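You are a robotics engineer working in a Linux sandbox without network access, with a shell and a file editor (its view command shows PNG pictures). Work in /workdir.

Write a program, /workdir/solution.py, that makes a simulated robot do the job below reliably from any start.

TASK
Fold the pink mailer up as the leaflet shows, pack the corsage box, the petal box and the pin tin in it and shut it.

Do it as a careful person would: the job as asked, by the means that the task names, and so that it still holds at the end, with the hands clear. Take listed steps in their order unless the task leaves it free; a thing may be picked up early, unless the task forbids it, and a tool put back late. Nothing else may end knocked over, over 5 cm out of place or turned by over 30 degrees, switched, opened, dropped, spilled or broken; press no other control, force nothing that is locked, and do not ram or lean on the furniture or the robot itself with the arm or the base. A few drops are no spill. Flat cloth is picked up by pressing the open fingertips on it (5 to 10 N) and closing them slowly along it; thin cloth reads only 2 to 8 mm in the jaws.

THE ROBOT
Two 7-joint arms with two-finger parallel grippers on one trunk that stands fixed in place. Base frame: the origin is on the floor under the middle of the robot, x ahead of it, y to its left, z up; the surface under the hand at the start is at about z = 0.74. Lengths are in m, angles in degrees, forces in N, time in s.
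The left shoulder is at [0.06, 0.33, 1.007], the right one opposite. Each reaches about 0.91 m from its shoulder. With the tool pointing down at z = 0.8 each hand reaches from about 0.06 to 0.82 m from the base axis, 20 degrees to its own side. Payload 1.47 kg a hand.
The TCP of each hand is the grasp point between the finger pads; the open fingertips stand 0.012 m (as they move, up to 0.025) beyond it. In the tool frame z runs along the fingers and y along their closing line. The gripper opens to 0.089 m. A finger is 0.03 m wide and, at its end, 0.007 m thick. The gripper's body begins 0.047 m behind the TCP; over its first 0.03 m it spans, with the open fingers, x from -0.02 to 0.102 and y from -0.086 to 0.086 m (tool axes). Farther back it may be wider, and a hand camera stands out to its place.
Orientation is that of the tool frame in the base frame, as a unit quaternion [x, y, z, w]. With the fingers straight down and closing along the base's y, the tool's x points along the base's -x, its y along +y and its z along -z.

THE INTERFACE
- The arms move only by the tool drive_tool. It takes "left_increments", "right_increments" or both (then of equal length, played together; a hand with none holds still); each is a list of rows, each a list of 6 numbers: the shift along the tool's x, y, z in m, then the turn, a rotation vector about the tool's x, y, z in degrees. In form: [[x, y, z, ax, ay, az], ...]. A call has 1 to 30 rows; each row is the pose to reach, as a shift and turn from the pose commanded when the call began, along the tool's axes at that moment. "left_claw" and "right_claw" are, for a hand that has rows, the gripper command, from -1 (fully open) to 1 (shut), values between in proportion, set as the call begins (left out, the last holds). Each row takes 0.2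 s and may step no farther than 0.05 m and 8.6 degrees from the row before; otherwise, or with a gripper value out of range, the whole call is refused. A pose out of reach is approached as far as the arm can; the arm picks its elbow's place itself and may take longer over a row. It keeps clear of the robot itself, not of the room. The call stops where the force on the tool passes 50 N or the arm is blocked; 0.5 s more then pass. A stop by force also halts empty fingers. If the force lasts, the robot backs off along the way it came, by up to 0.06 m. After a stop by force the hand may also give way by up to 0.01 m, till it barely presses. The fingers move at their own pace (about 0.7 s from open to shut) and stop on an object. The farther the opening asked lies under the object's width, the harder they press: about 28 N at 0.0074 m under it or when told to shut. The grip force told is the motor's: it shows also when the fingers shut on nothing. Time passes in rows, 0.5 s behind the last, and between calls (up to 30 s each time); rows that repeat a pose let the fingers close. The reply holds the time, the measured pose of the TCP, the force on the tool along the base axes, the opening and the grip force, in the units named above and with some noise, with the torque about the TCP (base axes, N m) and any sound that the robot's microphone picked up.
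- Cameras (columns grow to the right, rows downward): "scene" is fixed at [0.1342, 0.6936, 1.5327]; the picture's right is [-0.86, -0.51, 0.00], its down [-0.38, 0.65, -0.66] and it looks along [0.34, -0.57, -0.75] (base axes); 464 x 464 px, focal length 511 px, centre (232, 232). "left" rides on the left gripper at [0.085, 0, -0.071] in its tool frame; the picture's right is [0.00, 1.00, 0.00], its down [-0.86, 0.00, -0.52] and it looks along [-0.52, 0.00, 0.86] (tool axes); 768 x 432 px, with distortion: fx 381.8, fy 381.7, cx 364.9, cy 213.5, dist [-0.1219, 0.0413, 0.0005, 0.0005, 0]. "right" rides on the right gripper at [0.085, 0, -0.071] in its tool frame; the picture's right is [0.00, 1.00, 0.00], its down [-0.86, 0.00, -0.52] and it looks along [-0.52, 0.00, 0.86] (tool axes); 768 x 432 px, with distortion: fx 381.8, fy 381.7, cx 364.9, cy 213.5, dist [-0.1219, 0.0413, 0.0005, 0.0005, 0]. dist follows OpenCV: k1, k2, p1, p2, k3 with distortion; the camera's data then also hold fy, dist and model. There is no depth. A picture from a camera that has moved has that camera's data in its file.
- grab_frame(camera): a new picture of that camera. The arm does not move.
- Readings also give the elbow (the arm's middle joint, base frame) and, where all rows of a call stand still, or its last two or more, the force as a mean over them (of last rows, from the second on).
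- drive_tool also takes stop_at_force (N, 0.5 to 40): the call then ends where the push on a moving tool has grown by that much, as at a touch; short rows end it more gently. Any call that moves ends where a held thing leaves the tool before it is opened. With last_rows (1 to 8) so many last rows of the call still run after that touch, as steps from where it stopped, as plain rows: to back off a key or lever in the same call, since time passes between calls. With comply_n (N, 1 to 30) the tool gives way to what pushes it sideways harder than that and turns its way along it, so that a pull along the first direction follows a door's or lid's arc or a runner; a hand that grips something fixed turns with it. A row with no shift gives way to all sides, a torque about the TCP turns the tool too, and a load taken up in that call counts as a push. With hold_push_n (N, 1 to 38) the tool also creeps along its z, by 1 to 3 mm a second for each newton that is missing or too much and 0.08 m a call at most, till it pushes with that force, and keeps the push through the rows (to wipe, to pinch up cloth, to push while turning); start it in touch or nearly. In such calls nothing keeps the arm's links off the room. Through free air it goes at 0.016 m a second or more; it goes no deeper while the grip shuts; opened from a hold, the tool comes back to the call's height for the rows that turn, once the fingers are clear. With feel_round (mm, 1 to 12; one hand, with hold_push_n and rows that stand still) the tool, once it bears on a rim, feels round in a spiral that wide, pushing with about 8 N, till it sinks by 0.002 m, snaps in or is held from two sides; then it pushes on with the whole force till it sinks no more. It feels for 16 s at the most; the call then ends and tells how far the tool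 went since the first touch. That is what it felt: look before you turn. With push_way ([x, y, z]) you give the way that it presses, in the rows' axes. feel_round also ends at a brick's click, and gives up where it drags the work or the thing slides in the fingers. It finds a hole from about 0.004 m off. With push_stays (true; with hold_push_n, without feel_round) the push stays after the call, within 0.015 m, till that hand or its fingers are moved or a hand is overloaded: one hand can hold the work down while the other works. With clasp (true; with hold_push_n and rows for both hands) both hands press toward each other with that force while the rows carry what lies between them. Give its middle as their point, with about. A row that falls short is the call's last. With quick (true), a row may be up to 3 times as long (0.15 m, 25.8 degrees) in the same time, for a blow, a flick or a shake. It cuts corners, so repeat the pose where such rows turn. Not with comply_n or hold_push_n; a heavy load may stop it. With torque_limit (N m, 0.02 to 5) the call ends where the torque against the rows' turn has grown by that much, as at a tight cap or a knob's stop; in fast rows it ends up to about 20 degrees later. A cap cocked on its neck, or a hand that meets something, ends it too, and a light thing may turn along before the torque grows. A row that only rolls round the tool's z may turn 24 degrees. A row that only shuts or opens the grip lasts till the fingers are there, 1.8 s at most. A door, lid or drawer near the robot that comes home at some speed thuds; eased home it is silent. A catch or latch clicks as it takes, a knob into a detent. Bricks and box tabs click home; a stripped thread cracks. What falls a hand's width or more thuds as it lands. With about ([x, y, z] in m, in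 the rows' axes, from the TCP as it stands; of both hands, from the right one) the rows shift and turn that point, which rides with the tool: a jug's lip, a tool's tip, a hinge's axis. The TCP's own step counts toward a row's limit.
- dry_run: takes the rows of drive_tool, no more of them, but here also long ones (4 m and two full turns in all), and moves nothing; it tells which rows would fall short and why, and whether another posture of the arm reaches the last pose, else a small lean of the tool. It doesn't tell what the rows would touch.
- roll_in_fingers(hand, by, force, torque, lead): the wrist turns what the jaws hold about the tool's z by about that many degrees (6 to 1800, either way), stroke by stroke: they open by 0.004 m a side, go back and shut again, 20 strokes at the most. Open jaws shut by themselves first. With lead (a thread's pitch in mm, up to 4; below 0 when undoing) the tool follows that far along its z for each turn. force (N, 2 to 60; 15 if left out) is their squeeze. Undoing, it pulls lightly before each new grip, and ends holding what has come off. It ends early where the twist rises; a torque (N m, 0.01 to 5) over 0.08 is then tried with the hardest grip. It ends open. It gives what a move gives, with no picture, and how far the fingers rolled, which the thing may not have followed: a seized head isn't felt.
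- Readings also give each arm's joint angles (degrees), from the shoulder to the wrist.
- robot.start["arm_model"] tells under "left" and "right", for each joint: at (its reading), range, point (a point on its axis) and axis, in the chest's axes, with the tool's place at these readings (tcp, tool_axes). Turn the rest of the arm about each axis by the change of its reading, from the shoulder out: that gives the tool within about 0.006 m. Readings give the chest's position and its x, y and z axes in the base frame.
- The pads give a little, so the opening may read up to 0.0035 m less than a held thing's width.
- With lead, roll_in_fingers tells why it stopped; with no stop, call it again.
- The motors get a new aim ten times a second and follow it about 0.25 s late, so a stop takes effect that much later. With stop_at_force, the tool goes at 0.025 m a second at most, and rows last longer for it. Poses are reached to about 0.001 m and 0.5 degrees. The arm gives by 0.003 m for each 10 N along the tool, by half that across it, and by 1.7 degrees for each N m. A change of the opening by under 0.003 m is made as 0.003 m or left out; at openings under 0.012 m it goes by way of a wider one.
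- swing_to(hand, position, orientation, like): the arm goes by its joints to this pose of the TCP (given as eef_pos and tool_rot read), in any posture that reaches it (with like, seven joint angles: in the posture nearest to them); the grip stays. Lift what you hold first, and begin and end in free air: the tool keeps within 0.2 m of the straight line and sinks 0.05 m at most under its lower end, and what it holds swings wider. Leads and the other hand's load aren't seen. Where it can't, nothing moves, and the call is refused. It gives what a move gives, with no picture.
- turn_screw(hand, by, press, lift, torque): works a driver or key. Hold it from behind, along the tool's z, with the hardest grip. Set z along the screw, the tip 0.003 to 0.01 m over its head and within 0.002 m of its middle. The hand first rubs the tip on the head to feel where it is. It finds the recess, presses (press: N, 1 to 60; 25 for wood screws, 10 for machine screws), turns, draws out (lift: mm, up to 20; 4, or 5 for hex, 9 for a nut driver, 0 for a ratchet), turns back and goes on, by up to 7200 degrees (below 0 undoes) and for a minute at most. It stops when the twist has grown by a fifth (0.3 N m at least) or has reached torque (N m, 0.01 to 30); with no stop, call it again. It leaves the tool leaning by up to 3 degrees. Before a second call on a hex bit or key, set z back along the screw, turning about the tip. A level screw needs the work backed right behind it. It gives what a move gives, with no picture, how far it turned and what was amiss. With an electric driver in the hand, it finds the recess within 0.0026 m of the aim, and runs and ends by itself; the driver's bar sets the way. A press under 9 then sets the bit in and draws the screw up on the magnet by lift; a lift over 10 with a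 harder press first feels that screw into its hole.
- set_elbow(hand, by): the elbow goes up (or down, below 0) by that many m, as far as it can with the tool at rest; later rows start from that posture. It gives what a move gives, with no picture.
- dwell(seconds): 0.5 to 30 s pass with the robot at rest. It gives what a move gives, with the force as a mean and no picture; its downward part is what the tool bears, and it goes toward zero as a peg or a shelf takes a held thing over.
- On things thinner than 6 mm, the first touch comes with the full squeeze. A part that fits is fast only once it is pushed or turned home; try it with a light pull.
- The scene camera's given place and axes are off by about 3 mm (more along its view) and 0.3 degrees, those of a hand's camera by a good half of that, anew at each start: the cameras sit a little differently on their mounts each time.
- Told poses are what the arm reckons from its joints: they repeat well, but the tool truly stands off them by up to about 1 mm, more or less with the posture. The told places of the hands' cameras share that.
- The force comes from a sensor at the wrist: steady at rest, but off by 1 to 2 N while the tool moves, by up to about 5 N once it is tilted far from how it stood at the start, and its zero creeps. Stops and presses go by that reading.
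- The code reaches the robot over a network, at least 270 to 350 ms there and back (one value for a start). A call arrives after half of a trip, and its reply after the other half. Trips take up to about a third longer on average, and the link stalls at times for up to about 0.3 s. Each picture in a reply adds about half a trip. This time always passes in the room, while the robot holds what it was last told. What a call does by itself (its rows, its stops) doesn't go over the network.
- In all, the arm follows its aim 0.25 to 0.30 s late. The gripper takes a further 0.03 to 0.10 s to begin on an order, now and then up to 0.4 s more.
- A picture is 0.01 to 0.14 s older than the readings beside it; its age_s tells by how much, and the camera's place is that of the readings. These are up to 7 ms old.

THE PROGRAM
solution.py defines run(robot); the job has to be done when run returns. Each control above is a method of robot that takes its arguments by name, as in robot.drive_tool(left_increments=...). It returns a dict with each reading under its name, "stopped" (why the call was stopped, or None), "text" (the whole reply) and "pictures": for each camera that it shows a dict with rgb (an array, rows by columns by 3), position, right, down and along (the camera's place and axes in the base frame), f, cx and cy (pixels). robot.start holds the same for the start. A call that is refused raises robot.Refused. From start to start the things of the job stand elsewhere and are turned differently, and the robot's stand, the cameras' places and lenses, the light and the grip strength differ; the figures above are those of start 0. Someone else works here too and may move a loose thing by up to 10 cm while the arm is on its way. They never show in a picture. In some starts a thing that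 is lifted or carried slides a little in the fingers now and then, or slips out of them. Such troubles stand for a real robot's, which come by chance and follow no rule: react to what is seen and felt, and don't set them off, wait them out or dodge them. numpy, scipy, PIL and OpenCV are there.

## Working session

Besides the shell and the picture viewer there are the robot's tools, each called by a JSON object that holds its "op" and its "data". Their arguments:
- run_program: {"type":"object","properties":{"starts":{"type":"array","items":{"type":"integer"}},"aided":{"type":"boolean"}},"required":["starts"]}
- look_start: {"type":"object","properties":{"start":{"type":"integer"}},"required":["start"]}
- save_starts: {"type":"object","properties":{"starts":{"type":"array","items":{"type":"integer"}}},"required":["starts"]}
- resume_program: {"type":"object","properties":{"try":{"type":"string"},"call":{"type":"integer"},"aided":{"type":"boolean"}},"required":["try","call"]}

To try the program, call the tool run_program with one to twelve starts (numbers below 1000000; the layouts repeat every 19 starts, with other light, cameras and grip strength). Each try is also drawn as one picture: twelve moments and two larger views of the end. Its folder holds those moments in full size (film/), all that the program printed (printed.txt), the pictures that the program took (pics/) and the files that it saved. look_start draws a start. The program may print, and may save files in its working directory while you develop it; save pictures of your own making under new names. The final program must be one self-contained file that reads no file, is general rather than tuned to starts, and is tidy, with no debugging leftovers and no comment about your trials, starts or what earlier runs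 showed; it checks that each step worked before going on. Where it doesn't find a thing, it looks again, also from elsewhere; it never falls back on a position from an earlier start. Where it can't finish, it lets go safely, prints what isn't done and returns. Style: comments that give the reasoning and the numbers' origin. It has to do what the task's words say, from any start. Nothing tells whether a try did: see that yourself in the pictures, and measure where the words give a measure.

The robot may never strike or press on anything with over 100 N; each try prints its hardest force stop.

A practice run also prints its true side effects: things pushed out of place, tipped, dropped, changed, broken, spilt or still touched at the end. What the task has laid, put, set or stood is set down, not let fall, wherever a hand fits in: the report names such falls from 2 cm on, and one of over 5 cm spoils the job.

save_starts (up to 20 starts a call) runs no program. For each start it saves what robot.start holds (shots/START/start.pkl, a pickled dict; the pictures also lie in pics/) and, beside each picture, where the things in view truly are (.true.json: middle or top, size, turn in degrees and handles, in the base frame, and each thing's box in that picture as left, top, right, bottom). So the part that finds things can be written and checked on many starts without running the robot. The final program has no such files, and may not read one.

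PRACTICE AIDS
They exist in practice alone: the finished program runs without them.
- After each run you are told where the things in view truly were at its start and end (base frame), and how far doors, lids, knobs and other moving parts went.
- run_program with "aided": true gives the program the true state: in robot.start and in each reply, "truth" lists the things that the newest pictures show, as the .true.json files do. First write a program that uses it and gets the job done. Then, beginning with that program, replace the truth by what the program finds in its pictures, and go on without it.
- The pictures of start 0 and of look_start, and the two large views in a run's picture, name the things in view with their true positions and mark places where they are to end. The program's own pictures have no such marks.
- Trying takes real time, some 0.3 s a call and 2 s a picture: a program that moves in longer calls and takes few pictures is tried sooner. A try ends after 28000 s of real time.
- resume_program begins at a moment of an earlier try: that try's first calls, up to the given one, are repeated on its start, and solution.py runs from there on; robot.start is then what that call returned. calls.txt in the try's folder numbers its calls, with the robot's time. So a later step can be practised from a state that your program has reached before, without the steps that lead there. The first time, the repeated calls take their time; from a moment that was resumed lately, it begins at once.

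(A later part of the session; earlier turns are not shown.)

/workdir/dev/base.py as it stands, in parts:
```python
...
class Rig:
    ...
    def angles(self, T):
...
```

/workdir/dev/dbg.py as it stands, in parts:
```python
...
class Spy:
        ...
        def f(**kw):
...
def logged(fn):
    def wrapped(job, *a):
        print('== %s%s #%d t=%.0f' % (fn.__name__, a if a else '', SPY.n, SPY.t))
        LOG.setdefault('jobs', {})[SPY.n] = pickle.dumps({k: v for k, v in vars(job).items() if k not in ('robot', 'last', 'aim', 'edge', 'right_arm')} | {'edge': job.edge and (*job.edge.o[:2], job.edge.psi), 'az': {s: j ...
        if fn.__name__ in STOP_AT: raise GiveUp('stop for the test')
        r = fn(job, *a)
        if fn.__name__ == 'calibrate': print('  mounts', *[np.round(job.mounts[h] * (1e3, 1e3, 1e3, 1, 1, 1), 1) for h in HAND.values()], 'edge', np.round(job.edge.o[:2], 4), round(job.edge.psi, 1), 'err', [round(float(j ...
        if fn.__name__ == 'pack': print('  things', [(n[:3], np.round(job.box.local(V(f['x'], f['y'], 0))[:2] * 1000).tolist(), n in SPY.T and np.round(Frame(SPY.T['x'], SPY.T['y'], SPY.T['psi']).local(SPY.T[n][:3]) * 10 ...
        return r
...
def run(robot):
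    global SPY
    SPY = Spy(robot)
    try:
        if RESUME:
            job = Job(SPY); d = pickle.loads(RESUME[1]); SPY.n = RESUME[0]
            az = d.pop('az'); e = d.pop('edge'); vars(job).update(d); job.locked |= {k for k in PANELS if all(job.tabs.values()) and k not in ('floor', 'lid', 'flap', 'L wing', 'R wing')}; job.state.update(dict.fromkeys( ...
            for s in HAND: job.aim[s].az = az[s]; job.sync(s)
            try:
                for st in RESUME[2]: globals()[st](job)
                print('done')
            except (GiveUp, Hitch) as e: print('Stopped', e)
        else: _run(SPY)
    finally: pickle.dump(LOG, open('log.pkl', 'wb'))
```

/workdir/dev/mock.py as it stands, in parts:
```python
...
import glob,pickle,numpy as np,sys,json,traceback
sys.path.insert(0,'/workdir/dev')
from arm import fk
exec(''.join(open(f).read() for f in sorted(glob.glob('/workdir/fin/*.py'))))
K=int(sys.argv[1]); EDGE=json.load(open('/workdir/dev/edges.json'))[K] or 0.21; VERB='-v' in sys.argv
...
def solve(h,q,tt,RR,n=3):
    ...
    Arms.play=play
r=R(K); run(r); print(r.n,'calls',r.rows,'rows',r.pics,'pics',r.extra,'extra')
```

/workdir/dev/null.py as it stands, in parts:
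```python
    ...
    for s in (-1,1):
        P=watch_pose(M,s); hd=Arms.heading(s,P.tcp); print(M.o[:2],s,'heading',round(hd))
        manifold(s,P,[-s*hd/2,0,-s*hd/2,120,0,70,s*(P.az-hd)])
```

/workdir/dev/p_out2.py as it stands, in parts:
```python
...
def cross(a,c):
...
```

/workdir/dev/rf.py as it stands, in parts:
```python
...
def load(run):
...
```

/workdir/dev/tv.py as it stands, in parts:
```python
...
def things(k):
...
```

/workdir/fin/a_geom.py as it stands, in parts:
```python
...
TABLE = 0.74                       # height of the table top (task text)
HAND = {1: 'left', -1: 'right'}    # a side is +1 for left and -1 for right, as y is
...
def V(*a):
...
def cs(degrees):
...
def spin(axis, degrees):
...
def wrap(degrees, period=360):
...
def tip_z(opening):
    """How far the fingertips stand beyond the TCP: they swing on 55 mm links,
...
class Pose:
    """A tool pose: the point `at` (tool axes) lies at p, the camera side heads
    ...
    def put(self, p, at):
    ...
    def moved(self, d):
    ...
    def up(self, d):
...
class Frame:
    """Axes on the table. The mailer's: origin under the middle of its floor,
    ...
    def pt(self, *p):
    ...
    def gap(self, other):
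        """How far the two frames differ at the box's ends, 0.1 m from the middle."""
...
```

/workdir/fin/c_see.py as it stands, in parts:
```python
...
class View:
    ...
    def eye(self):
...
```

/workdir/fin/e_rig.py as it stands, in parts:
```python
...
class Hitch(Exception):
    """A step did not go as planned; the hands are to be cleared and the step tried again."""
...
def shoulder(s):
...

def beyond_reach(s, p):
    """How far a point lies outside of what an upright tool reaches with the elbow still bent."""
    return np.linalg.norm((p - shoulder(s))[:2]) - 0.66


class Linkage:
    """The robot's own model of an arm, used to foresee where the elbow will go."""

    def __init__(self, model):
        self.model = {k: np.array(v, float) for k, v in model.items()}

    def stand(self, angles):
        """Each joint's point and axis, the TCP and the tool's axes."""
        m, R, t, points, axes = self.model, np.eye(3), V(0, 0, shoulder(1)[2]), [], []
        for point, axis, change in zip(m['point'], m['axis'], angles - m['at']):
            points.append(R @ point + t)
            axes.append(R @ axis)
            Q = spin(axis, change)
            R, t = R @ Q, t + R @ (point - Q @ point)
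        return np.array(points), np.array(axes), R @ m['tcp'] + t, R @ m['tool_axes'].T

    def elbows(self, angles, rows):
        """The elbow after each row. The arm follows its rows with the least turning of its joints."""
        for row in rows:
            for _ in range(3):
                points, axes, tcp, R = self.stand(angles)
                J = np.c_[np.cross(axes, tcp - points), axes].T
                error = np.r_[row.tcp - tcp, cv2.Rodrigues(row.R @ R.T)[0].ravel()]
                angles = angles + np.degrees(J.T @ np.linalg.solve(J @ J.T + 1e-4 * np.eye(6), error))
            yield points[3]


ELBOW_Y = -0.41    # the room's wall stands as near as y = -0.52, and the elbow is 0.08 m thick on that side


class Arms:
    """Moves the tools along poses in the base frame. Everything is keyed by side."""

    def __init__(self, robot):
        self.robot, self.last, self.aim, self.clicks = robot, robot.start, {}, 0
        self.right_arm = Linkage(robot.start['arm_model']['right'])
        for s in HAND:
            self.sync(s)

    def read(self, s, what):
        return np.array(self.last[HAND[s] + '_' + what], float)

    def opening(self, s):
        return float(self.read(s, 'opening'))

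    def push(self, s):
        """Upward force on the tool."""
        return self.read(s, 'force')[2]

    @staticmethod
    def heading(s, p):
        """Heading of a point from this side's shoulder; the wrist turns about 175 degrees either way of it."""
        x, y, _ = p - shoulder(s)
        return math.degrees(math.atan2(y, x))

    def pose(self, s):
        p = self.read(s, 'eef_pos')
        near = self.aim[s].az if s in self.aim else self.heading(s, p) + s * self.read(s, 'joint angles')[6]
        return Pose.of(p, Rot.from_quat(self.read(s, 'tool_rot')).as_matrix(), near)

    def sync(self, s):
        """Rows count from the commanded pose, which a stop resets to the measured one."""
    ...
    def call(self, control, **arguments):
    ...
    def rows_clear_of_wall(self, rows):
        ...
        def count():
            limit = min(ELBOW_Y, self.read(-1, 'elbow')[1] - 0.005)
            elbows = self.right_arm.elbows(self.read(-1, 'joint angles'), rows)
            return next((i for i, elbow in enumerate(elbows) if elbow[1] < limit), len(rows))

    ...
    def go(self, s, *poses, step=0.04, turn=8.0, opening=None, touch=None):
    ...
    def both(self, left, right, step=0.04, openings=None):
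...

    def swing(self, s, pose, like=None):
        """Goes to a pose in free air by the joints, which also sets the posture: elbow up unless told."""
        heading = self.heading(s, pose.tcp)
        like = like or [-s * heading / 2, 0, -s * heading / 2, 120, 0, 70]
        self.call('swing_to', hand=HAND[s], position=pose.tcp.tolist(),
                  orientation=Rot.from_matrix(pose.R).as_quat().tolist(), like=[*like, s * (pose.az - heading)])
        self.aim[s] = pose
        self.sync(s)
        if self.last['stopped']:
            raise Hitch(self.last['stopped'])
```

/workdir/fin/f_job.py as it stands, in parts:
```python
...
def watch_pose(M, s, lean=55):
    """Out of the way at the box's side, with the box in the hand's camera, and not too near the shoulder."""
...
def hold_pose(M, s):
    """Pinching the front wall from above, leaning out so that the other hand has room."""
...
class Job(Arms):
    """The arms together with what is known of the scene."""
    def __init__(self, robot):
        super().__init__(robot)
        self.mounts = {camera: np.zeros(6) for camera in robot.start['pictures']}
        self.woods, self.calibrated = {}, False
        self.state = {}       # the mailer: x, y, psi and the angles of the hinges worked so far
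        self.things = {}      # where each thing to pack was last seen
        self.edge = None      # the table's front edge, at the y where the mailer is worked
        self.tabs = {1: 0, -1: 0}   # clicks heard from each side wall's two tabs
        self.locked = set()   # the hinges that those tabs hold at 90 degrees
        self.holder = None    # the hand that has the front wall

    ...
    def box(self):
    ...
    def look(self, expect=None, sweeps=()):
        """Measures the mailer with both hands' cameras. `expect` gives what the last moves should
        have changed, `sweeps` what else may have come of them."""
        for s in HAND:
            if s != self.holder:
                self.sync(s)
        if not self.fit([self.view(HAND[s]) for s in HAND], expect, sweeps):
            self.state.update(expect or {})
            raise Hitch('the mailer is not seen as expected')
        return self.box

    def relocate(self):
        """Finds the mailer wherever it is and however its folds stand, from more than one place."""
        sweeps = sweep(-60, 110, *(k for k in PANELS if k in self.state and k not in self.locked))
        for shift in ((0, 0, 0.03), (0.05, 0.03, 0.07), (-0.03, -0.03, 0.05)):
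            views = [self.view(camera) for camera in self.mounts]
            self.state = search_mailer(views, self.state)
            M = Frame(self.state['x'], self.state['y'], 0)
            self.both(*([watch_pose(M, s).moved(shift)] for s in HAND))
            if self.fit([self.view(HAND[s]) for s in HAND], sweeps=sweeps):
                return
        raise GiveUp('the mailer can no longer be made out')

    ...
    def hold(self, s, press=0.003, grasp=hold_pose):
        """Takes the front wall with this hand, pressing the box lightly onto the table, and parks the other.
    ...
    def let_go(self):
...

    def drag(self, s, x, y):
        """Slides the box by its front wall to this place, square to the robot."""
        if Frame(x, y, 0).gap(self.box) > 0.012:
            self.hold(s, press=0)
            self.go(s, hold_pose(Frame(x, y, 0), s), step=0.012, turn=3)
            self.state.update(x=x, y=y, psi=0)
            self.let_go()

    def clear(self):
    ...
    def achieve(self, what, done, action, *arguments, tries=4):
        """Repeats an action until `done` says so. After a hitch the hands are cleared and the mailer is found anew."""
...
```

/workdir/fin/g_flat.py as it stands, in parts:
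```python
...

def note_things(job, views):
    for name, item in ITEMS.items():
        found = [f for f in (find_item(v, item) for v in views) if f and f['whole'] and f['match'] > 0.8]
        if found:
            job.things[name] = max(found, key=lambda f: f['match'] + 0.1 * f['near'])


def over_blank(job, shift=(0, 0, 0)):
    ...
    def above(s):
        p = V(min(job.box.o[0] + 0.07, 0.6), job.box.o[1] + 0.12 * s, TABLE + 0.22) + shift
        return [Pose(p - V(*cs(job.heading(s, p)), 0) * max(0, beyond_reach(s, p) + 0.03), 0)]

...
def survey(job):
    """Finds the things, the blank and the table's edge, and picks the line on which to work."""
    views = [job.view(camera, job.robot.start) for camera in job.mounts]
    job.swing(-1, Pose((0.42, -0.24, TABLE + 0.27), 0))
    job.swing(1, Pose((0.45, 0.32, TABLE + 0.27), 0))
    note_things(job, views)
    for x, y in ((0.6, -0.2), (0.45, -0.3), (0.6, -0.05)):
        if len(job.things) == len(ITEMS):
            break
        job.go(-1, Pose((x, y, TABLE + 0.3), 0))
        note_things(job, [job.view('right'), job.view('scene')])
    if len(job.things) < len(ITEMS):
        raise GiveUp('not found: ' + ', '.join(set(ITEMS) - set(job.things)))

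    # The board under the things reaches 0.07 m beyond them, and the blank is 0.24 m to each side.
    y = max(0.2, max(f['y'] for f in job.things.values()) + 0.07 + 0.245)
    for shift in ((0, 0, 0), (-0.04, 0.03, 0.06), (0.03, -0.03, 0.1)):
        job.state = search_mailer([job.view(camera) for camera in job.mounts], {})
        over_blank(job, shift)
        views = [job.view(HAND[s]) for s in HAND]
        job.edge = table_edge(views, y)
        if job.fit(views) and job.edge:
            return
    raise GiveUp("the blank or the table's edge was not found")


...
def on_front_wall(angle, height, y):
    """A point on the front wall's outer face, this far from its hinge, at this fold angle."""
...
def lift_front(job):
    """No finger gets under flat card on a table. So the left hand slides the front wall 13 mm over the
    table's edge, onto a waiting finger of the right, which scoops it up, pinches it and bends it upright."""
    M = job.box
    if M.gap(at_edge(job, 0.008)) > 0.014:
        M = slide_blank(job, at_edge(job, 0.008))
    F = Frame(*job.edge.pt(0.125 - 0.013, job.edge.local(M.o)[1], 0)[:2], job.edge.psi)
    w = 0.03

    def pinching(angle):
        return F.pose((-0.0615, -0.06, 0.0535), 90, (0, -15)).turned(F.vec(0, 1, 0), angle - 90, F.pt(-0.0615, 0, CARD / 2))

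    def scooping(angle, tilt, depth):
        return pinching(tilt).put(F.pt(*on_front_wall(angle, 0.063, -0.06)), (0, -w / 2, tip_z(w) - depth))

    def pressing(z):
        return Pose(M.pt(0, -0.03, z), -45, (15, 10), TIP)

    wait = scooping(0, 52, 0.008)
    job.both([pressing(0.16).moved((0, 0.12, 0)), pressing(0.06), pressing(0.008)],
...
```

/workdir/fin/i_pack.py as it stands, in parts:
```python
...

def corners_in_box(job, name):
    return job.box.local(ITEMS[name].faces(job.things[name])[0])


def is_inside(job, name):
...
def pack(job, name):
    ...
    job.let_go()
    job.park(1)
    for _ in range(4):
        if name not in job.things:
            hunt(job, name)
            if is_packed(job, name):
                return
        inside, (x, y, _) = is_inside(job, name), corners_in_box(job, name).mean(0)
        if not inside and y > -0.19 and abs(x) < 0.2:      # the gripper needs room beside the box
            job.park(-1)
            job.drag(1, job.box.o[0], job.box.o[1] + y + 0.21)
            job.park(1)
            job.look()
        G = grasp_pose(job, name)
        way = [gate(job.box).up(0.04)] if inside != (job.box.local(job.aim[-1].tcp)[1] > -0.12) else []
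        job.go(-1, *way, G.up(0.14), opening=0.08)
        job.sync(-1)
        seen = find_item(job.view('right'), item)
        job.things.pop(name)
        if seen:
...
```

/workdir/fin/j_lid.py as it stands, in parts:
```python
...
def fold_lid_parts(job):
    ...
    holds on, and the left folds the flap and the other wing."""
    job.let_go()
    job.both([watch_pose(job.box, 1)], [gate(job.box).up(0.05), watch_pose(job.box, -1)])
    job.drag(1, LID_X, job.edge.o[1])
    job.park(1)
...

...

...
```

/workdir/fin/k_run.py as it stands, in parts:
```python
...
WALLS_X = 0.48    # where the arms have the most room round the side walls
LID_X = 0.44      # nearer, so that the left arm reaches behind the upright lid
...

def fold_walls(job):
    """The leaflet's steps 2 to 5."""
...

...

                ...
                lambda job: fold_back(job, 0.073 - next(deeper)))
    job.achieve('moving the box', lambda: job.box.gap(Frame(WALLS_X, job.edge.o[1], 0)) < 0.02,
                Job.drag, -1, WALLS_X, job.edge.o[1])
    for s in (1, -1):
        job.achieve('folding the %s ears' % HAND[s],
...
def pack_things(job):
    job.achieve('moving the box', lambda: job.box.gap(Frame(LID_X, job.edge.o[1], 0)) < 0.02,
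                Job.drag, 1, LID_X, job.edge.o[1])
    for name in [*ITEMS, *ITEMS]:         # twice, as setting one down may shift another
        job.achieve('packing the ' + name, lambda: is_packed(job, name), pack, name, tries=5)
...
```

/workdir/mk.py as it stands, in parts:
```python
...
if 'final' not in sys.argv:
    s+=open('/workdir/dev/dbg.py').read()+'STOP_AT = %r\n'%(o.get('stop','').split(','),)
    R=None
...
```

```bash
cd /workdir && cat > /tmp/ed.py <<'EOF'
def sub(p, a, b):
    p='/workdir/'+(p if '/' in p else [f for f in __import__('glob').glob('fin/'+p+'_*.py')][0])
    s=open(p).read(); assert s.count(a)>=1, (p,a); open(p,'w').write(s.replace(a,b))
EOF
python - <<'EOF'
exec(open('/tmp/ed.py').read())
sub('e','''        if self.last['stopped']:
            raise Hitch(self.last['stopped'])
''','''        if self.last['stopped']:
            raise Hitch(self.last['stopped'])

    def unwind(self, s):
        """Over many moves the elbow wanders and the joints wind up. If they have, the posture
        is set anew, 0.33 m above the table: a swing sinks by 0.05 m at most."""
        angles, (_, y, z), P = self.read(s, 'joint angles'), self.read(s, 'elbow'), self.aim[s]
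        if z < 1.17 or y < ELBOW_Y + 0.04 or angles[5] < 10 or abs(angles[0:5:2]).max() > 155:
            self.go(s, P.up(max(0, TABLE + 0.33 - P.tcp[2])))
            self.swing(s, self.aim[s])
            self.go(s, P)
''')
sub('f','''            if s != self.holder:
                self.sync(s)''','''            if s != self.holder:
                self.unwind(s)
                self.sync(s)''')
sub('f','''            self.both(*([watch_pose(M, s).moved(shift)] for s in HAND))
''','''            for s in HAND:
                self.unwind(s)
            self.both(*([watch_pose(M, s).moved(shift)] for s in HAND))
''')
sub('f','''    def drag(self, s, x, y):
        """Slides the box by its front wall to this place, square to the robot."""
        if Frame(x, y, 0).gap(self.box) > 0.012:
            self.hold(s, press=0)
            self.go(s, hold_pose(Frame(x, y, 0), s), step=0.012, turn=3)
            self.state.update(x=x, y=y, psi=0)
            self.let_go()
''','''    def choose_station(self, x, room):
        """Both arms work best with the mailer at y = 0.2. It goes farther left where it needs more
        `room` from the things still lying out, and is then turned so that it faces the robot as before."""
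        y = max([0.2] + [f['y'] + room for name, f in self.things.items() if not is_inside(self, name)])
        self.station = Frame(x, y, 100 * (y - 0.2))

    def drag(self, s):
        """Slides the box by its front wall to its station."""
        if self.station.gap(self.box) > 0.012:
            self.hold(s, press=0)
            self.go(s, hold_pose(self.station, s), step=0.012, turn=3)
            self.state.update(x=self.station.o[0], y=self.station.o[1], psi=self.station.psi)
            self.let_go()
''')
sub('f',"        self.tabs = {1","        self.station = None   # where the mailer is to stand for the work in hand\n        self.tabs = {1")
sub('f',"the table's front edge, at the y where the mailer is worked","the table's front edge, at the y where the flat blank is worked")
sub('g','''    y = max(0.2, max(f['y'] for f in job.things.values()) + 0.07 + 0.245)
''','''    y = max(0.2, max(f['y'] for f in job.things.values()) + BLANK_ROOM)
''')
sub('g','''    # The board under the things reaches 0.07 m beyond them, and the blank is 0.24 m to each side.
''','')
sub('g','''def note_things(job, views):''','''BLANK_ROOM = 0.315    # the blank reaches 0.24 m to each side, and the board 0.07 m beyond the things on it


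def note_things(job, views):''')
sub('g','''    w = 0.03

    def pinching(angle):
        return F.pose((-0.0615, -0.06, 0.0535), 90, (0, -15))''','''    w = 0.03
    lean = np.interp(F.o[1], (0.22, 0.32), (15, 29))     # keeps the right wrist off the left shoulder

    def pinching(angle):
        return F.pose((-0.0615, -0.06, 0.0535), 90, (0, -lean))''')
sub('g','''        return pinching(tilt).put(F.pt(*on_front_wall(angle, 0.063, -0.06)), (0, -w / 2, tip_z(w) - depth))

    def pressing(z):''','''        """The lower fingertip's leading corner reaches this far under the wall's edge."""
        corner = 0.015 * cs(lean)[1]
        return pinching(tilt).put(F.pt(*on_front_wall(angle, 0.063 + corner - depth, -0.06)) , (0, -w / 2, tip_z(w)))

    def pressing(z):''') if False else None
sub('i','''            job.drag(1, job.box.o[0], job.box.o[1] + y + 0.21)
''','''            job.choose_station(LID_X, BOX_ROOM)
            job.drag(1)
''')
sub('i','''if not inside and y > -0.19 and abs(x) < 0.2:      # the gripper needs room beside the box''','''if not inside and y > 0.025 - BOX_ROOM and abs(x) < 0.2:''')
sub('i','''def corners_in_box(job, name):''','''BOX_ROOM = 0.22    # half of the box, and room for the open gripper beside it


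def corners_in_box(job, name):''')
sub('j',"job.drag(1, LID_X, job.edge.o[1])","job.drag(1)")
sub('k','''    job.achieve('moving the box', lambda: job.box.gap(Frame(WALLS_X, job.edge.o[1], 0)) < 0.02,
                Job.drag, -1, WALLS_X, job.edge.o[1])
''','''    move_box(job, -1, WALLS_X, BLANK_ROOM)
''')
sub('k','''    job.achieve('moving the box', lambda: job.box.gap(Frame(LID_X, job.edge.o[1], 0)) < 0.02,
                Job.drag, 1, LID_X, job.edge.o[1])
''','''    move_box(job, 1, LID_X, BOX_ROOM)
''')
sub('k','''def fold_walls(job):''','''def move_box(job, s, x, room):
    job.choose_station(x, room)
    job.achieve('moving the box', lambda: job.box.gap(job.station) < 0.02, Job.drag, s)


def fold_walls(job):''')
sub('dev/dbg.py',"'edge', 'right_arm')}","'edge', 'right_arm', 'station')}")
sub('dev/dbg.py',"'az': {s:","'station': job.station and (*job.station.o[:2], job.station.psi), 'az': {s:")
sub('dev/dbg.py',"e = d.pop('edge');","e = d.pop('edge'); st = d.pop('station', (0.44, 0.2, 0)); job.station = st and Frame(*st);")
EOF
grep -n "def scooping" -A2 fin/g_flat.py; python dev/mock.py 8; python dev/mock.py 6; python dev/mock.py 0
```

```text
124:    def scooping(angle, tilt, depth):
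125-        return pinching(tilt).put(F.pt(*on_front_wall(angle, 0.063, -0.06)), (0, -w / 2, tip_z(w) - depth))
126-
survey           3  10 
calibrate        7  77 l.j4=171 l.j7=170
lift_front      13 111 l.j4=160 r.sw=51 r.ey=440 r.dq=25
crease_fron0.    6  72 gap=115
fold_back0.     26 130 l.j7=169 l.ez=891
fold_ears1      16 106 l.j4=169 l.j7=170 l.j6=-1
fold_ears-1     18 117 r.sw=131 r.j4min=11 r.err=69 r.dq=32 l.err=1 l.dq=24
raise_side-1     8  62 r.sw=47 r.j6=-6 r.dq=21
raise_side1     13  83 
roll_side1      17 130 l.sw=75 l.j4=168 l.odd=174 l.j7=171 l.j6=-23 l.err=94 l.dq=60
roll_side-1     23 151 r.sw=136 r.j4min=30 r.j7=173 r.j6=-91 r.ey=432 r.ez=889 r.err=286 r.dq=30
packco          12  79 
packpe          12  83 
packpi          12  93 
fold_lid_parts  33 194 
shut_lid        15 187 r.j7=175 r.err=25 r.dq=60
The mailer is folded, packed and shut.
246 calls 1728 rows 63 pics 6 extra
survey           3  10 
calibrate        7  81 l.j7=171
lift_front      12 108 r.sw=53 r.dq=22
crease_fron0.    6  72 
fold_back0.     26 130 l.j7=170 l.ez=891
fold_ears1      16 105 l.j4=169 l.j7=170 l.j6=-2
fold_ears-1     18 117 r.j7=168 r.j6=1 l.err=15 l.dq=29
raise_side-1     7  62 r.j6=-5 r.err=13 r.dq=46
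raise_side1     13  83 
roll_side1      17 130 l.j4=167 l.odd=173 l.j6=-22 l.err=39 l.dq=60
roll_side-1     24 151 r.sw=149 r.j4min=37 r.j7=172 r.j6=-99 r.ey=520 r.ez=869 r.err=202 r.dq=31
packco          12  79 
packpe          12  81 
packpi          12  87 
fold_lid_parts  33 193 
shut_lid        20 195 r.odd=171 r.j7=173 r.err=7 r.dq=44
The mailer is folded, packed and shut.
250 calls 1723 rows 63 pics 8 extra
survey           3   9 
calibrate        7  69 l.j4=162
lift_front      11 111 r.sw=53 r.j4=164 r.j6=1
crease_fron0.   10  80 r.odd=172
fold_back0.     26 130 l.j7=172 l.ez=891
fold_ears1      16 106 l.j4=168 l.j7=170 l.j6=-1
fold_ears-1     18 117 r.j7=170 r.j6=-8 r.dq=23 l.err=3 l.dq=22
raise_side-1     7  62 r.j6=-26
raise_side1     13  83 r.j6=-2
roll_side1      17 130 l.sw=86 l.j4=165 l.odd=173 l.j6=-149 l.err=30 l.dq=41
roll_side-1     25 151 r.sw=154 r.j7=172 r.j6=-104 r.ey=517 r.ez=863 r.err=151 r.dq=33
packco          12 100 
packpe          12 111 
packpi          12  90 
fold_lid_parts  33 193 
shut_lid        20 195 r.odd=171 r.j7=172 r.err=3 r.dq=37
The mailer is folded, packed and shut.
254 calls 1775 rows 63 pics 10 extra
```

```bash
cd /workdir && awk '/^#/{n=substr($1,2)+0} n>=88&&n<=210' runs/046_start0/trace.txt | sed -E 's/ t=[0-9]+//; s/ \|.*\| q//' | awk '{print}' | grep -v ">> heard" | awk 'NR%2==1 || />>/ || /SET_/' | cut -c1-120 | head -70
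```

```text
#88 hold:854 [-35, 6, -7, 122, 40, 94, -143] [-90, -18, 145, 127, 78, 30, -102] ey-199
#90 pinch:741 [-35, 6, -7, 122, 40, 94, -143] [-92, -26, 147, 125, 90, 32, -112] ey-163
#92 drag:872 [-35, 6, -7, 122, 40, 94, -143] [-100, -34, 146, 114, 85, 37, -108] ey-139
#94 let_go:866 [-35, 6, -7, 122, 40, 94, -143] [-93, -20, 137, 116, 65, 40, -90] ey-194
#98 hold:854 [-34, 15, -5, 111, 41, 95, -141] [-97, -27, 143, 116, 78, 37, -102] ey-164
#100 pinch:741 [-34, 15, -5, 111, 41, 95, -141] [-99, -34, 145, 114, 87, 38, -110] ey-137
#102 fold_ears:1182 [-25, 57, 9, 72, 34, 86, -176] [-99, -34, 145, 114, 87, 38, -110] ey-137
#104 fold_ears:1186 [-36, 15, 39, 149, -2, -1, -143] [-99, -34, 145, 114, 88, 37, -110] ey-137
#106 fold_ears:1189 [-104, 43, 87, 142, -12, 33, -154] [-99, -34, 145, 114, 88, 38, -110] ey-137
#108 fold_ears:1185 [-138, 12, 135, 167, -35, 15, -114] [-99, -34, 145, 114, 88, 38, -110] ey-137
#110 fold_ears:1188 [-83, 24, 72, 146, -5, 29, -153] [-99, -34, 145, 114, 88, 38, -110] ey-137
#112 park:840 [-100, 33, 72, 114, 18, 81, -121] [-99, -34, 145, 114, 88, 38, -110] ey-137
#116 let_go:866 [-100, 34, 72, 114, 17, 81, -121] [-93, -20, 138, 116, 66, 39, -92] ey-195
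#120 hold:854 [-119, 9, 114, 148, 39, 45, -124] [-105, 0, 123, 133, 73, 56, -122] ey-312
#122 pinch:741 [-118, -14, 113, 146, 65, 55, -145] [-105, 0, 123, 133, 73, 56, -122] ey-312
#124 fold_ears:1182 [-118, -14, 113, 145, 65, 55, -146] [-139, -64, 142, 72, 89, 84, -165] ey-168
#126 fold_ears:1186 [-118, -14, 113, 146, 65, 55, -145] [-73, -90, 93, 100, 99, 66, -141] ey-34
#128 fold_ears:1189 [-118, -14, 113, 146, 65, 55, -145] [-72, -74, 89, 123, 113, 78, -166] ey-47
#130 fold_ears:1185 [-117, -14, 113, 146, 65, 55, -145] [-58, -67, 103, 114, 70, 60, -130] ey-71
#132 fold_ears:1188 [-118, -14, 113, 146, 65, 55, -146] [-77, -56, 110, 116, 88, 60, -157] ey-73
#134 park:840 [-118, -14, 113, 146, 65, 55, -145] [-76, -26, 85, 132, 87, 79, -125] ey-195
#138 raise_side:1211 [-128, -16, 113, 142, 64, 70, -150] [-92, -37, 112, 147, 124, 71, -74] ey-142
#140 raise_side:1213 [-120, -16, 114, 144, 66, 57, -146] [-81, -34, 111, 142, 128, 58, -66] ey-144
#142 raise_side:1216 [-120, -16, 114, 144, 66, 57, -146] [-61, -18, 83, 146, 109, 50, -64] ey-229
#146 let_go:865 [-119, -15, 114, 145, 66, 56, -146] [-76, -13, 90, 132, 80, 67, -124] ey-253
#148 hold:849 [-97, 34, 69, 112, 17, 81, -120] [-72, -37, 107, 113, 80, 58, -93] ey-137
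#152 hold:855 [-97, 34, 69, 112, 17, 81, -120] [-82, -48, 121, 113, 98, 55, -108] ey-89
#154 hold:858 [-97, 34, 69, 112, 17, 81, -120] [-82, -48, 121, 113, 98, 55, -108] ey-89
#156 raise_side:1212 [-90, 35, 51, 133, 38, 48, -70] [-86, -44, 123, 120, 112, 62, -124] ey-103
#158 raise_side:1215 [-80, -32, 70, 152, 83, 57, -68] [-81, -49, 120, 113, 98, 56, -108] ey-87
#160 park:840 [-99, 32, 70, 114, 19, 81, -121] [-82, -49, 120, 113, 98, 56, -108] ey-87
#164 square_back:1232 [-54, 40, 44, 95, 17, 70, -19] [-83, -49, 121, 112, 97, 57, -110] ey-89
#166 square_back:1234 [-69, 29, 45, 104, 20, 79, -29] [-83, -49, 121, 112, 97, 57, -110] ey-89
#170 hold:858 [-99, 29, 68, 116, 22, 81, -123] [-84, -49, 121, 112, 97, 58, -111] ey-88
#172 roll_side:1261 [-79, -34, 70, 155, 91, 51, -74] [-84, -49, 121, 112, 97, 58, -111] ey-88
#174 roll_side:1264 [-78, -39, 103, 151, 108, 21, -64] [-84, -49, 121, 112, 97, 58, -111] ey-88
#176 roll_side:1270 [-79, -38, 101, 152, 108, 22, -66] [-84, -49, 121, 112, 97, 58, -111] ey-89
#178 roll_side:1273 [-79, -38, 100, 152, 106, 22, -66] [-84, -49, 121, 112, 97, 58, -111] ey-88
#180 roll_side:1278 [-69, -31, 87, 152, 84, 18, -51] [-84, -49, 121, 112, 97, 58, -111] ey-88
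#182 roll_side:1280 [-64, -33, 80, 153, 77, 21, -45] [-84, -49, 121, 112, 97, 58, -111] ey-88
#186 let_go:865 [-76, 14, 38, 116, 36, 87, -135] [-84, -49, 121, 112, 96, 58, -110] ey-89
#188 hold:849 [-62, -24, 51, 143, 56, 73, -128] [-93, -22, 102, 124, 82, 78, -126] ey-214
#192 hold:855 [-66, 11, 63, 148, 47, 36, -130] [-93, -22, 102, 124, 82, 78, -126] ey-214
#194 hold:858 [-66, 11, 63, 148, 47, 36, -130] [-93, -22, 102, 124, 82, 78, -126] ey-214
#196 roll_side:1261 [-66, 11, 63, 148, 47, 36, -130] [-69, -39, 114, 125, 92, 23, -27] ey-125
#198 roll_side:1264 [-66, 11, 63, 148, 47, 36, -130] [-69, -65, 114, 109, 64, 34, 14] ey-57
#200 roll_side:1270 [-66, 11, 63, 148, 47, 36, -130] [-68, -64, 114, 111, 65, 33, 13] ey-60
#202 roll_side:1273 [-66, 11, 63, 148, 47, 36, -130] [-68, -63, 113, 112, 64, 33, 12] ey-61
#204 roll_side:1278 [-66, 11, 63, 148, 46, 36, -130] [-69, -60, 108, 109, 59, 38, 13] ey-67
#206 roll_side:1280 [-66, 11, 63, 148, 46, 36, -130] [-68, -60, 106, 108, 56, 41, 14] ey-70
#210 hold:858 [-65, 12, 62, 147, 45, 36, -128] [-101, -13, 114, 125, 76, 68, -124] ey-255
```

```bash
cd /workdir && python - <<'EOF'
exec(open('/tmp/ed.py').read())
sub('e',"if z < 1.17 or y < ELBOW_Y + 0.04 or angles[5] < 10 or abs(angles[0:5:2]).max() > 155:","if z < 1.12 or y < ELBOW_Y + 0.06 or angles[5] < 5 or abs(angles[0:5:2]).max() > 155:")
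sub('e','''    def swing(self, s, pose, like=None):
        """Goes to a pose in free air by the joints, which also sets the posture: elbow up unless told."""
        heading = self.heading(s, pose.tcp)
        like = like or [-s * heading / 2, 0, -s * heading / 2, 120, 0, 70]
''','''    def swing(self, s, pose):
        """Goes to a pose in free air by the joints, which also sets the posture: the left elbow up, the right
        one turned in by 30 degrees, which keeps it from the room's wall and its wrist from standing straight."""
        heading = self.heading(s, pose.tcp)
        like = [-heading / 2, 0, -heading / 2, 120, 0, 70] if s > 0 else [heading + 50, 28, -70, 120, 50, 75]
''')
EOF
for k in 8 6 0 4; do python dev/mock.py $k | grep -v -E "^(pack|The)|^[a-z_0-9.-]+ +[0-9]+ +[0-9]+ $"; done
```

```text
survey           3  10 r.sw=47
calibrate        7  77 l.j4=171 l.j7=170 r.sw=47
lift_front      11 111 l.j4=160 r.sw=56 r.j6=-14 r.ez=871
crease_fron0.    6  72 r.dq=22 gap=115
fold_back0.     26 130 l.j7=169 l.ez=891
fold_ears1      16 106 l.j4=169 l.j7=170 l.j6=-1
fold_ears-1     24 133 r.sw=140 r.j4min=-64 r.ez=860 r.err=67 r.dq=37 l.err=1 l.dq=24
roll_side1      17 130 l.sw=75 l.j4=168 l.odd=174 l.j7=171 l.j6=-23 l.err=94 l.dq=60
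roll_side-1     20 143 r.sw=54
shut_lid        15 187 r.j7=176 r.err=26 r.dq=60
248 calls 1737 rows 63 pics 7 extra
survey           3  10 r.sw=46
calibrate        7  81 l.j7=171 r.sw=48
lift_front      11 108 r.sw=54 r.j6=-7 r.ez=899
fold_back0.     26 130 l.j7=170 l.ez=891
fold_ears1      16 105 l.j4=169 l.j7=170 l.j6=-2
fold_ears-1     18 117 r.j7=168 r.j6=1 l.err=15 l.dq=29
raise_side-1     7  62 r.j6=-5 r.err=13 r.dq=46
roll_side1      17 130 l.j4=167 l.odd=173 l.j6=-22 l.err=39 l.dq=60
roll_side-1     24 151 r.sw=149 r.j4min=37 r.j7=172 r.j6=-99 r.ey=520 r.ez=869 r.err=202 r.dq=31
fold_lid_parts  40 201 r.sw=67 r.odd=173 r.ey=446 r.err=130 r.dq=20
255 calls 1723 rows 63 pics 10 extra
calibrate        7  69 l.j4=162
fold_back0.     26 130 l.j7=172 l.ez=891
fold_ears1      16 106 l.j4=168 l.j7=170 l.j6=-1
fold_ears-1     18 117 r.j7=169 r.j6=-8 r.dq=23 l.err=3 l.dq=22
raise_side-1     7  62 r.j6=-26
raise_side1     13  83 r.j6=-2
roll_side1      17 130 l.sw=86 l.j4=165 l.odd=173 l.j6=-149 l.err=30 l.dq=41
roll_side-1     25 151 r.sw=153 r.j7=172 r.j6=-104 r.ey=517 r.ez=863 r.err=151 r.dq=33
254 calls 1761 rows 63 pics 10 extra
calibrate       14 163 l.j7=166
lift_front      11 108 r.sw=50 r.j6=-12 r.ez=898
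fold_back0.     26 130 l.j4min=42 l.ez=889
fold_ears1      16 105 l.j4=166 l.j7=170 l.j6=-1
fold_ears-1     18 117 r.j7=170 r.j6=-6 r.dq=21 l.err=2 l.dq=25
raise_side-1     7  62 r.j6=-30
roll_side1      17 130 l.sw=93 l.j4=163 l.odd=173 l.j7=166 l.j6=-154 l.err=31 l.dq=43
roll_side-1     25 151 r.sw=140 r.j7=172 r.j6=-94 r.ey=540 r.ez=869 r.err=168 r.dq=31
fold_lid_parts  40 201 r.sw=60 r.odd=173 r.ey=446 r.err=121 r.dq=20
255 calls 1790 rows 65 pics 11 extra
```

```bash
cd /workdir && python dev/mock.py 0 -v | grep -E "^ +[0-9]+ " | awk '$1>=56 && $1<=160' | awk 'NR%2==1 || /SWING|ELBOW|err/' | cut -c4-150 | head -70
```

```text
 56 d hold 875 [-21, 9, -22, 119, 39, 97, -146] [19, 30, 44, 128, 59, 0, -96] r.j6=0
 58 d hold 878 [-21, 9, -22, 119, 39, 97, -146] [19, 30, 44, 128, 59, 0, -96] r.j6=0
 60 d let_go 885 [-21, 9, -22, 119, 39, 97, -146] [23, 32, 31, 119, 49, 11, -90] 
 62 d hold 869 [-20, 16, -20, 111, 43, 97, -143] [26, 14, 24, 118, 40, 27, -74] 
 64 d hold 875 [-20, 16, -20, 111, 43, 97, -143] [23, 32, 30, 118, 50, 11, -92] 
 66 d hold 878 [-20, 16, -20, 111, 43, 97, -143] [23, 33, 30, 118, 50, 10, -92] 
 68 d fold_ears 1214 [-45, 53, 33, 90, 17, 74, -170] [23, 33, 30, 118, 50, 10, -92] l.j7=170
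 70 d fold_ears 1217 [-85, 44, 67, 141, -9, 20, -162] [23, 33, 30, 118, 50, 10, -92] l.j6=-1
 72 d fold_ears 1213 [-148, 27, 149, 165, -28, 31, -119] [23, 33, 30, 118, 50, 10, -92] l.j4=165
 74 d fold_ears 1215 [-50, 21, 53, 134, -8, 45, -136] [23, 33, 30, 118, 50, 10, -92] l.j4=168 l.j7=166
 76 d fold_ears 1218 [-120, 17, 111, 143, 7, 45, -159] [23, 33, 30, 118, 50, 10, -92] 
 78 d let_go 885 [-95, 29, 65, 113, 22, 83, -124] [23, 32, 30, 118, 50, 11, -92] 
 80 d hold 869 [-81, -36, 65, 140, 62, 87, -137] [0, -1, 19, 134, 73, 55, -122] l.err=3 l.dq=22
 82 d hold 875 [-107, -30, 100, 144, 74, 69, -150] [0, -1, 19, 134, 73, 55, -122] 
 84 d hold 878 [-108, -30, 101, 144, 74, 69, -151] [0, -1, 19, 134, 73, 55, -122] 
 86 d fold_ears 1214 [-108, -30, 101, 144, 74, 69, -151] [5, 51, 23, 91, 49, 49, -161] 
 88 d fold_ears 1217 [-108, -30, 101, 144, 74, 69, -151] [3, 39, 44, 122, 49, -8, -163] r.j6=-8 r.dq=23
 90 d fold_ears 1213 [-108, -30, 101, 144, 74, 69, -151] [57, 18, -1, 118, -13, 40, -79] r.dq=22
 92 d fold_ears 1215 [-108, -30, 101, 144, 74, 69, -151] [30, 40, 18, 94, 6, 48, -105] 
 94 d fold_ears 1218 [-108, -30, 101, 144, 74, 69, -151] [18, 15, 25, 122, 15, 30, -116] 
 96 d hold 878 [-107, -30, 100, 144, 74, 69, -150] [-5, -1, 23, 134, 73, 55, -122] 
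 98 d raise_side 1241 [-118, -26, 102, 142, 70, 80, -154] [1, 19, 26, 140, 125, 35, -96] 
 100 d raise_side 1244 [-108, -30, 102, 144, 74, 69, -151] [19, 31, 43, 107, 122, -26, -80] r.j6=-26
 102 d park 860 [-108, -30, 102, 144, 74, 69, -151] [1, -1, 17, 134, 73, 55, -122] 
 104 d let_go 886 [-79, -29, 66, 142, 61, 80, -137] [1, -1, 17, 134, 73, 55, -122] 
 106 d hold 874 [-95, 29, 65, 113, 22, 83, -124] [22, 25, 30, 120, 43, 16, -83] 
 108 d pinch 746 [-95, 29, 65, 113, 22, 83, -124] [21, 33, 33, 119, 46, 10, -89] 
 110 d raise_side 1240 [-87, 36, 44, 126, 34, 56, -70] [-9, 48, 63, 123, 60, -2, -119] r.j6=-2
 112 d raise_side 1242 [-89, 25, 54, 138, 44, 50, -72] [21, 33, 32, 119, 47, 9, -90] r.j6=-1
 114 d raise_side 1245 [-101, 21, 61, 130, 38, 63, -64] [21, 33, 32, 119, 47, 9, -90] 
 116 d hold 878 [-100, 36, 73, 114, 15, 81, -119] [21, 33, 32, 119, 47, 10, -90] 
 118 d roll_side 1290 [-136, 18, 129, 158, 53, 12, -59] [21, 33, 32, 119, 47, 10, -90] 
 119 d roll_side 1291 [-172, 5, 167, 157, -73, -2, 68] [21, 33, 32, 119, 47, 10, -90] l.j4=165 l.odd=173 l.j6=-5 l.err=2 l.dq=41
 120 d roll_side 1293 [-171, -8, 170, 142, -138, -2, 138] [21, 33, 32, 119, 47, 10, -90] l.odd=172 l.j6=-3
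 122 d roll_side 1299 [-171, -8, 169, 142, -145, -4, 144] [21, 33, 32, 119, 47, 10, -90] l.odd=171 l.j6=-4
 124 d roll_side 1302 [-170, -10, 172, 140, -162, -2, 163] [21, 33, 32, 119, 47, 10, -90] l.odd=172 l.j6=-4
 126 d roll_side 1307 [-119, -9, 115, 134, -147, -16, 149] [21, 33, 32, 119, 47, 10, -90] l.j6=-18
 128 d roll_side 1309 [-106, -9, 103, 133, -152, -19, 155] [21, 33, 32, 119, 47, 10, -90] l.j6=-19 l.dq=22
 129 d park 860 [-172, -83, 94, 90, -93, -141, 5] [21, 33, 32, 119, 47, 10, -90] l.sw=82 l.odd=172 l.j6=-141 l.err=21
 130 d unwind 770 [-172, -74, 84, 81, -91, -149, 16] [21, 33, 32, 119, 47, 10, -90] l.sw=86 l.odd=172 l.j6=-149 l.err=30
 131 SWING swing 758 [-21, 9, -21, 100, 43, 110, -132] [21, 33, 32, 119, 47, 10, -90] 
 132 d unwind 772 [-20, 16, -20, 111, 43, 97, -143] [21, 33, 32, 119, 47, 10, -90] 
 134 d let_go 886 [-20, 16, -20, 111, 43, 97, -143] [24, 17, 26, 119, 40, 24, -76] 
 136 d hold 874 [-1, -3, -5, 147, 47, 51, -130] [-4, -1, 22, 134, 73, 55, -122] 
 138 d pinch 746 [0, 6, -4, 147, 54, 45, -139] [-4, -1, 22, 134, 73, 55, -122] 
 140 d roll_side 1289 [0, 6, -4, 146, 55, 45, -140] [3, 15, 27, 139, 139, 20, -109] 
 142 d roll_side 1291 [0, 6, -4, 146, 55, 45, -140] [66, 51, -11, 67, 160, -50, -108] r.j6=-50
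 144 d roll_side 1299 [0, 6, -4, 146, 55, 45, -140] [67, 54, -13, 71, 160, -44, -106] r.j6=-44
 146 d roll_side 1299 [0, 6, -4, 146, 55, 45, -140] [68, 51, -13, 75, 159, -43, -106] r.j6=-43
 148 d roll_side 1305 [0, 6, -4, 146, 55, 45, -140] [66, 46, -12, 72, 159, -50, -109] r.j6=-50
 150 d roll_side 1308 [0, 6, -4, 146, 55, 45, -140] [63, 52, -11, 69, 159, -47, -110] r.j6=-49
 152 d park 860 [0, 6, -4, 146, 55, 45, -140] [-26, 104, 122, 113, 90, -78, -172] r.sw=119 r.j7=172 r.j6=-78 r.ey=484 r.err=12 r.dq=33
 153 ELBOW park 860 [0, 6, -4, 146, 55, 45, -140] [-26, 104, 122, 113, 90, -78, -172] r.sw=119 r.j7=172 r.j6=-78 r.ey=456
 154 d park 860 [0, 6, -4, 146, 55, 45, -140] [-39, 112, 115, 119, 92, -78, -172] r.sw=121 r.j7=172 r.j6=-78 r.ey=501 r.err=96
 155 d unwind 770 [0, 6, -4, 146, 55, 45, -140] [-16, 121, 148, 113, 86, -103, -172] r.sw=153 r.j7=172 r.j6=-104 r.ey=517 r.ez=863 r.err=151 r.dq=3
 156 SWING swing 758 [0, 6, -4, 146, 55, 45, -140] [135, 19, -126, 125, 74, 77, -109] 
 158 d hold 878 [0, 6, -4, 147, 54, 45, -139] [132, 1, -114, 133, 73, 56, -122] 
 160 d let_go 885 [0, -1, -4, 154, 54, 45, -140] [132, 1, -114, 133, 73, 56, -122] 
```

```bash
cd /workdir && python - <<'EOF'
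exec(open('/tmp/ed.py').read())
p='fin/e_rig.py'; s=open(p).read()
a=s.index("class Linkage:"); b=s.index("ELBOW_Y =")
s=s[:a]+'''class Linkage:
    """The robot's own model of an arm, used to foresee and to choose where the elbow goes."""

    def __init__(self, model, side):
        self.model, self.side = {k: np.array(v, float) for k, v in model.items()}, side

    def stand(self, angles):
        """Each joint's point and axis, the TCP and the tool's axes."""
        m, R, t, points, axes = self.model, np.eye(3), V(0, 0, shoulder(1)[2]), [], []
        for point, axis, change in zip(m['point'], m['axis'], angles - m['at']):
            points.append(R @ point + t)
            axes.append(R @ axis)
            Q = spin(axis, change)
            R, t = R @ Q, t + R @ (point - Q @ point)
        return np.array(points), np.array(axes), R @ m['tcp'] + t, R @ m['tool_axes'].T

    def inward(self, angles):
        """How far the elbow is turned from its highest place toward the other arm."""
        points = self.stand(angles)[0]
        axis, elbow = points[4] - points[0], points[3] - points[0]
        across = np.cross(axis, (0, 0, 1))
        up = np.cross(across, axis) / np.linalg.norm(axis)
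        return self.side * math.degrees(math.atan2(elbow @ across, elbow @ up))

    def step(self, angles, pose, inward=None):
        """One step toward a pose with the least turning of the joints, which is how the arm follows its rows."""
        points, axes, tcp, R = self.stand(angles)
        J = np.c_[np.cross(axes, tcp - points), axes].T
        error = np.r_[pose.tcp - tcp, cv2.Rodrigues(pose.R @ R.T)[0].ravel()]
        if inward is not None:
            now = self.inward(angles)
            J = np.vstack([J, [self.inward(angles + e) - now for e in np.eye(7)]])
            error = np.r_[error, math.radians(inward - now)]
        change = np.degrees(J.T @ np.linalg.solve(J @ J.T + 1e-4 * np.eye(len(J)), error))
        return angles + change * min(1, 20 / (abs(change).max() + 1e-9))

    def elbows(self, angles, rows):
        """Where the elbow will be after each row."""
        for row in rows:
            for _ in range(3):
                angles = self.step(angles, row)
            yield self.stand(angles)[0][3]

    def posture(self, pose, inward, near):
        """Joint angles for a pose. Of the shoulder's two ways to stand alike, that which is
        nearer to the angles given is taken, unless it is near the joints' ends at 175 degrees."""
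        s, heading = self.side, heading_from(self.side, pose.tcp)
        angles = V(-s * heading, 20, 0, 110, 0, 80, s * (pose.az - heading))
        for part in np.r_[np.linspace(0, 1, 10), np.ones(10)]:
            angles = self.step(angles, Pose(pose.p, pose.az, part * pose.lean, pose.at), part * inward)
        ways = [np.r_[wrap(angles[:3] * (1, k, 1) + V(90, 0, 90) * (1 - k)), angles[3:]] for k in (1, -1)]
        return min(ways, key=lambda q: abs(q - near).max() + 1000 * max(0, abs(q[:3]).max() - 135))


'''+s[b:]
s=s.replace('''def beyond_reach(s, p):''','''def heading_from(s, p):
    """Heading of a point from this side's shoulder; the wrist turns about 175 degrees either way of it."""
    x, y, _ = p - shoulder(s)
    return math.degrees(math.atan2(y, x))


def beyond_reach(s, p):''')
a=s.index("    @staticmethod\n    def heading"); b=s.index("    def pose(self, s):")
s=s[:a]+s[b:]
a=s.index("    def swing(self")
s=s[:a]+'''    def swing(self, s, pose):
        """Goes to a pose in free air by the joints, which also sets the posture."""
        like = self.linkage[s].posture(pose, INWARD[s], self.read(s, 'joint angles'))
        self.call('swing_to', hand=HAND[s], position=pose.tcp.tolist(),
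                  orientation=Rot.from_matrix(pose.R).as_quat().tolist(), like=np.clip(like, -175, 175).tolist())
        self.aim[s] = pose
        self.sync(s)
        if self.last['stopped']:
            raise Hitch(self.last['stopped'])

    def unwind(self, s):
        """From move to move the elbow wanders and the joints wind up, so the posture is set anew in free air.
        If the tool would stray on the way, that is done 0.33 m above the table: a swing sinks 0.05 m at most."""
        linkage, angles, P = self.linkage[s], self.read(s, 'joint angles'), self.aim[s]
        goal = linkage.posture(P, INWARD[s], angles)
        if abs(linkage.inward(angles) - INWARD[s]) < 12 and abs(goal - angles).max() < 60:
            return
        if np.linalg.norm(linkage.stand((angles + goal) / 2)[2] - P.tcp) < 0.04:
            self.swing(s, P)
        else:
            self.go(s, P.up(max(0, TABLE + 0.33 - P.tcp[2])))
            self.swing(s, self.aim[s])
            self.go(s, P)
'''
s=s.replace("self.right_arm = Linkage(robot.start['arm_model']['right'])","self.linkage = {s: Linkage(robot.start['arm_model'][HAND[s]], s) for s in HAND}")
s=s.replace("self.right_arm.elbows","self.linkage[-1].elbows").replace("self.heading(","heading_from(")
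s=s.replace("\n\nclass Arms:","INWARD = {1: 0, -1: 40}\n\n\nclass Arms:")
open(p,'w').write(s)
import glob
for f in glob.glob('fin/*.py'):
    t=open(f).read(); open(f,'w').write(t.replace('job.heading(','heading_from('))
sub('dev/dbg.py',"'right_arm'","'linkage'")
sub('dev/null.py',"Arms.heading","heading_from")
sub('dev/mock.py',"r=R(K); run(r)","for a in sys.argv:\n    if a.startswith('in='): INWARD[1],INWARD[-1]=eval(a[3:])\nr=R(K); run(r)")
EOF
python - <<'EOF'
exec(open('/workdir/dev/null.py').read().split("if __name__")[0])
st=pickle.load(open('/workdir/shots/0/start.pkl','rb'))
for s in (1,-1):
    Lk=Linkage(st['arm_model'][HAND[s]],s); P=watch_pose(Frame(.48,.2,0),s)
    for i in (-30,0,30):
        q=Lk.posture(P,i,np.zeros(7)); pts,_,t,R=Lk.stand(q); print(s,i,np.round(q),np.round(pts[3],2),round(Lk.inward(q)),np.round(np.linalg.norm(t-P.tcp),4))
EOF
```

```text
1 -30 [  83.  -31. -112.  113.   19.   82. -122.] [0.09 0.5  1.25] -30 0.0
1 0 [ -38.   15.   -0.  111.   40.   94. -140.] [0.16 0.41 1.28] 0 0.0
1 30 [  18.   31.  -67.  108.   57.  112. -154.] [0.24 0.33 1.25] 30 0.0001
-1 -30 [ -71.   29.   96.  137.   45.   32. -106.] [ 0.15 -0.44  1.27] -30 0.0
-1 0 [  19.   -1.   -1.  134.   73.   55. -122.] [ 0.11 -0.31  1.3 ] 0 0.0
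-1 30 [ 104.   28.  -96.  133.   89.   80. -125.] [ 0.08 -0.19  1.27] 30 0.0
```

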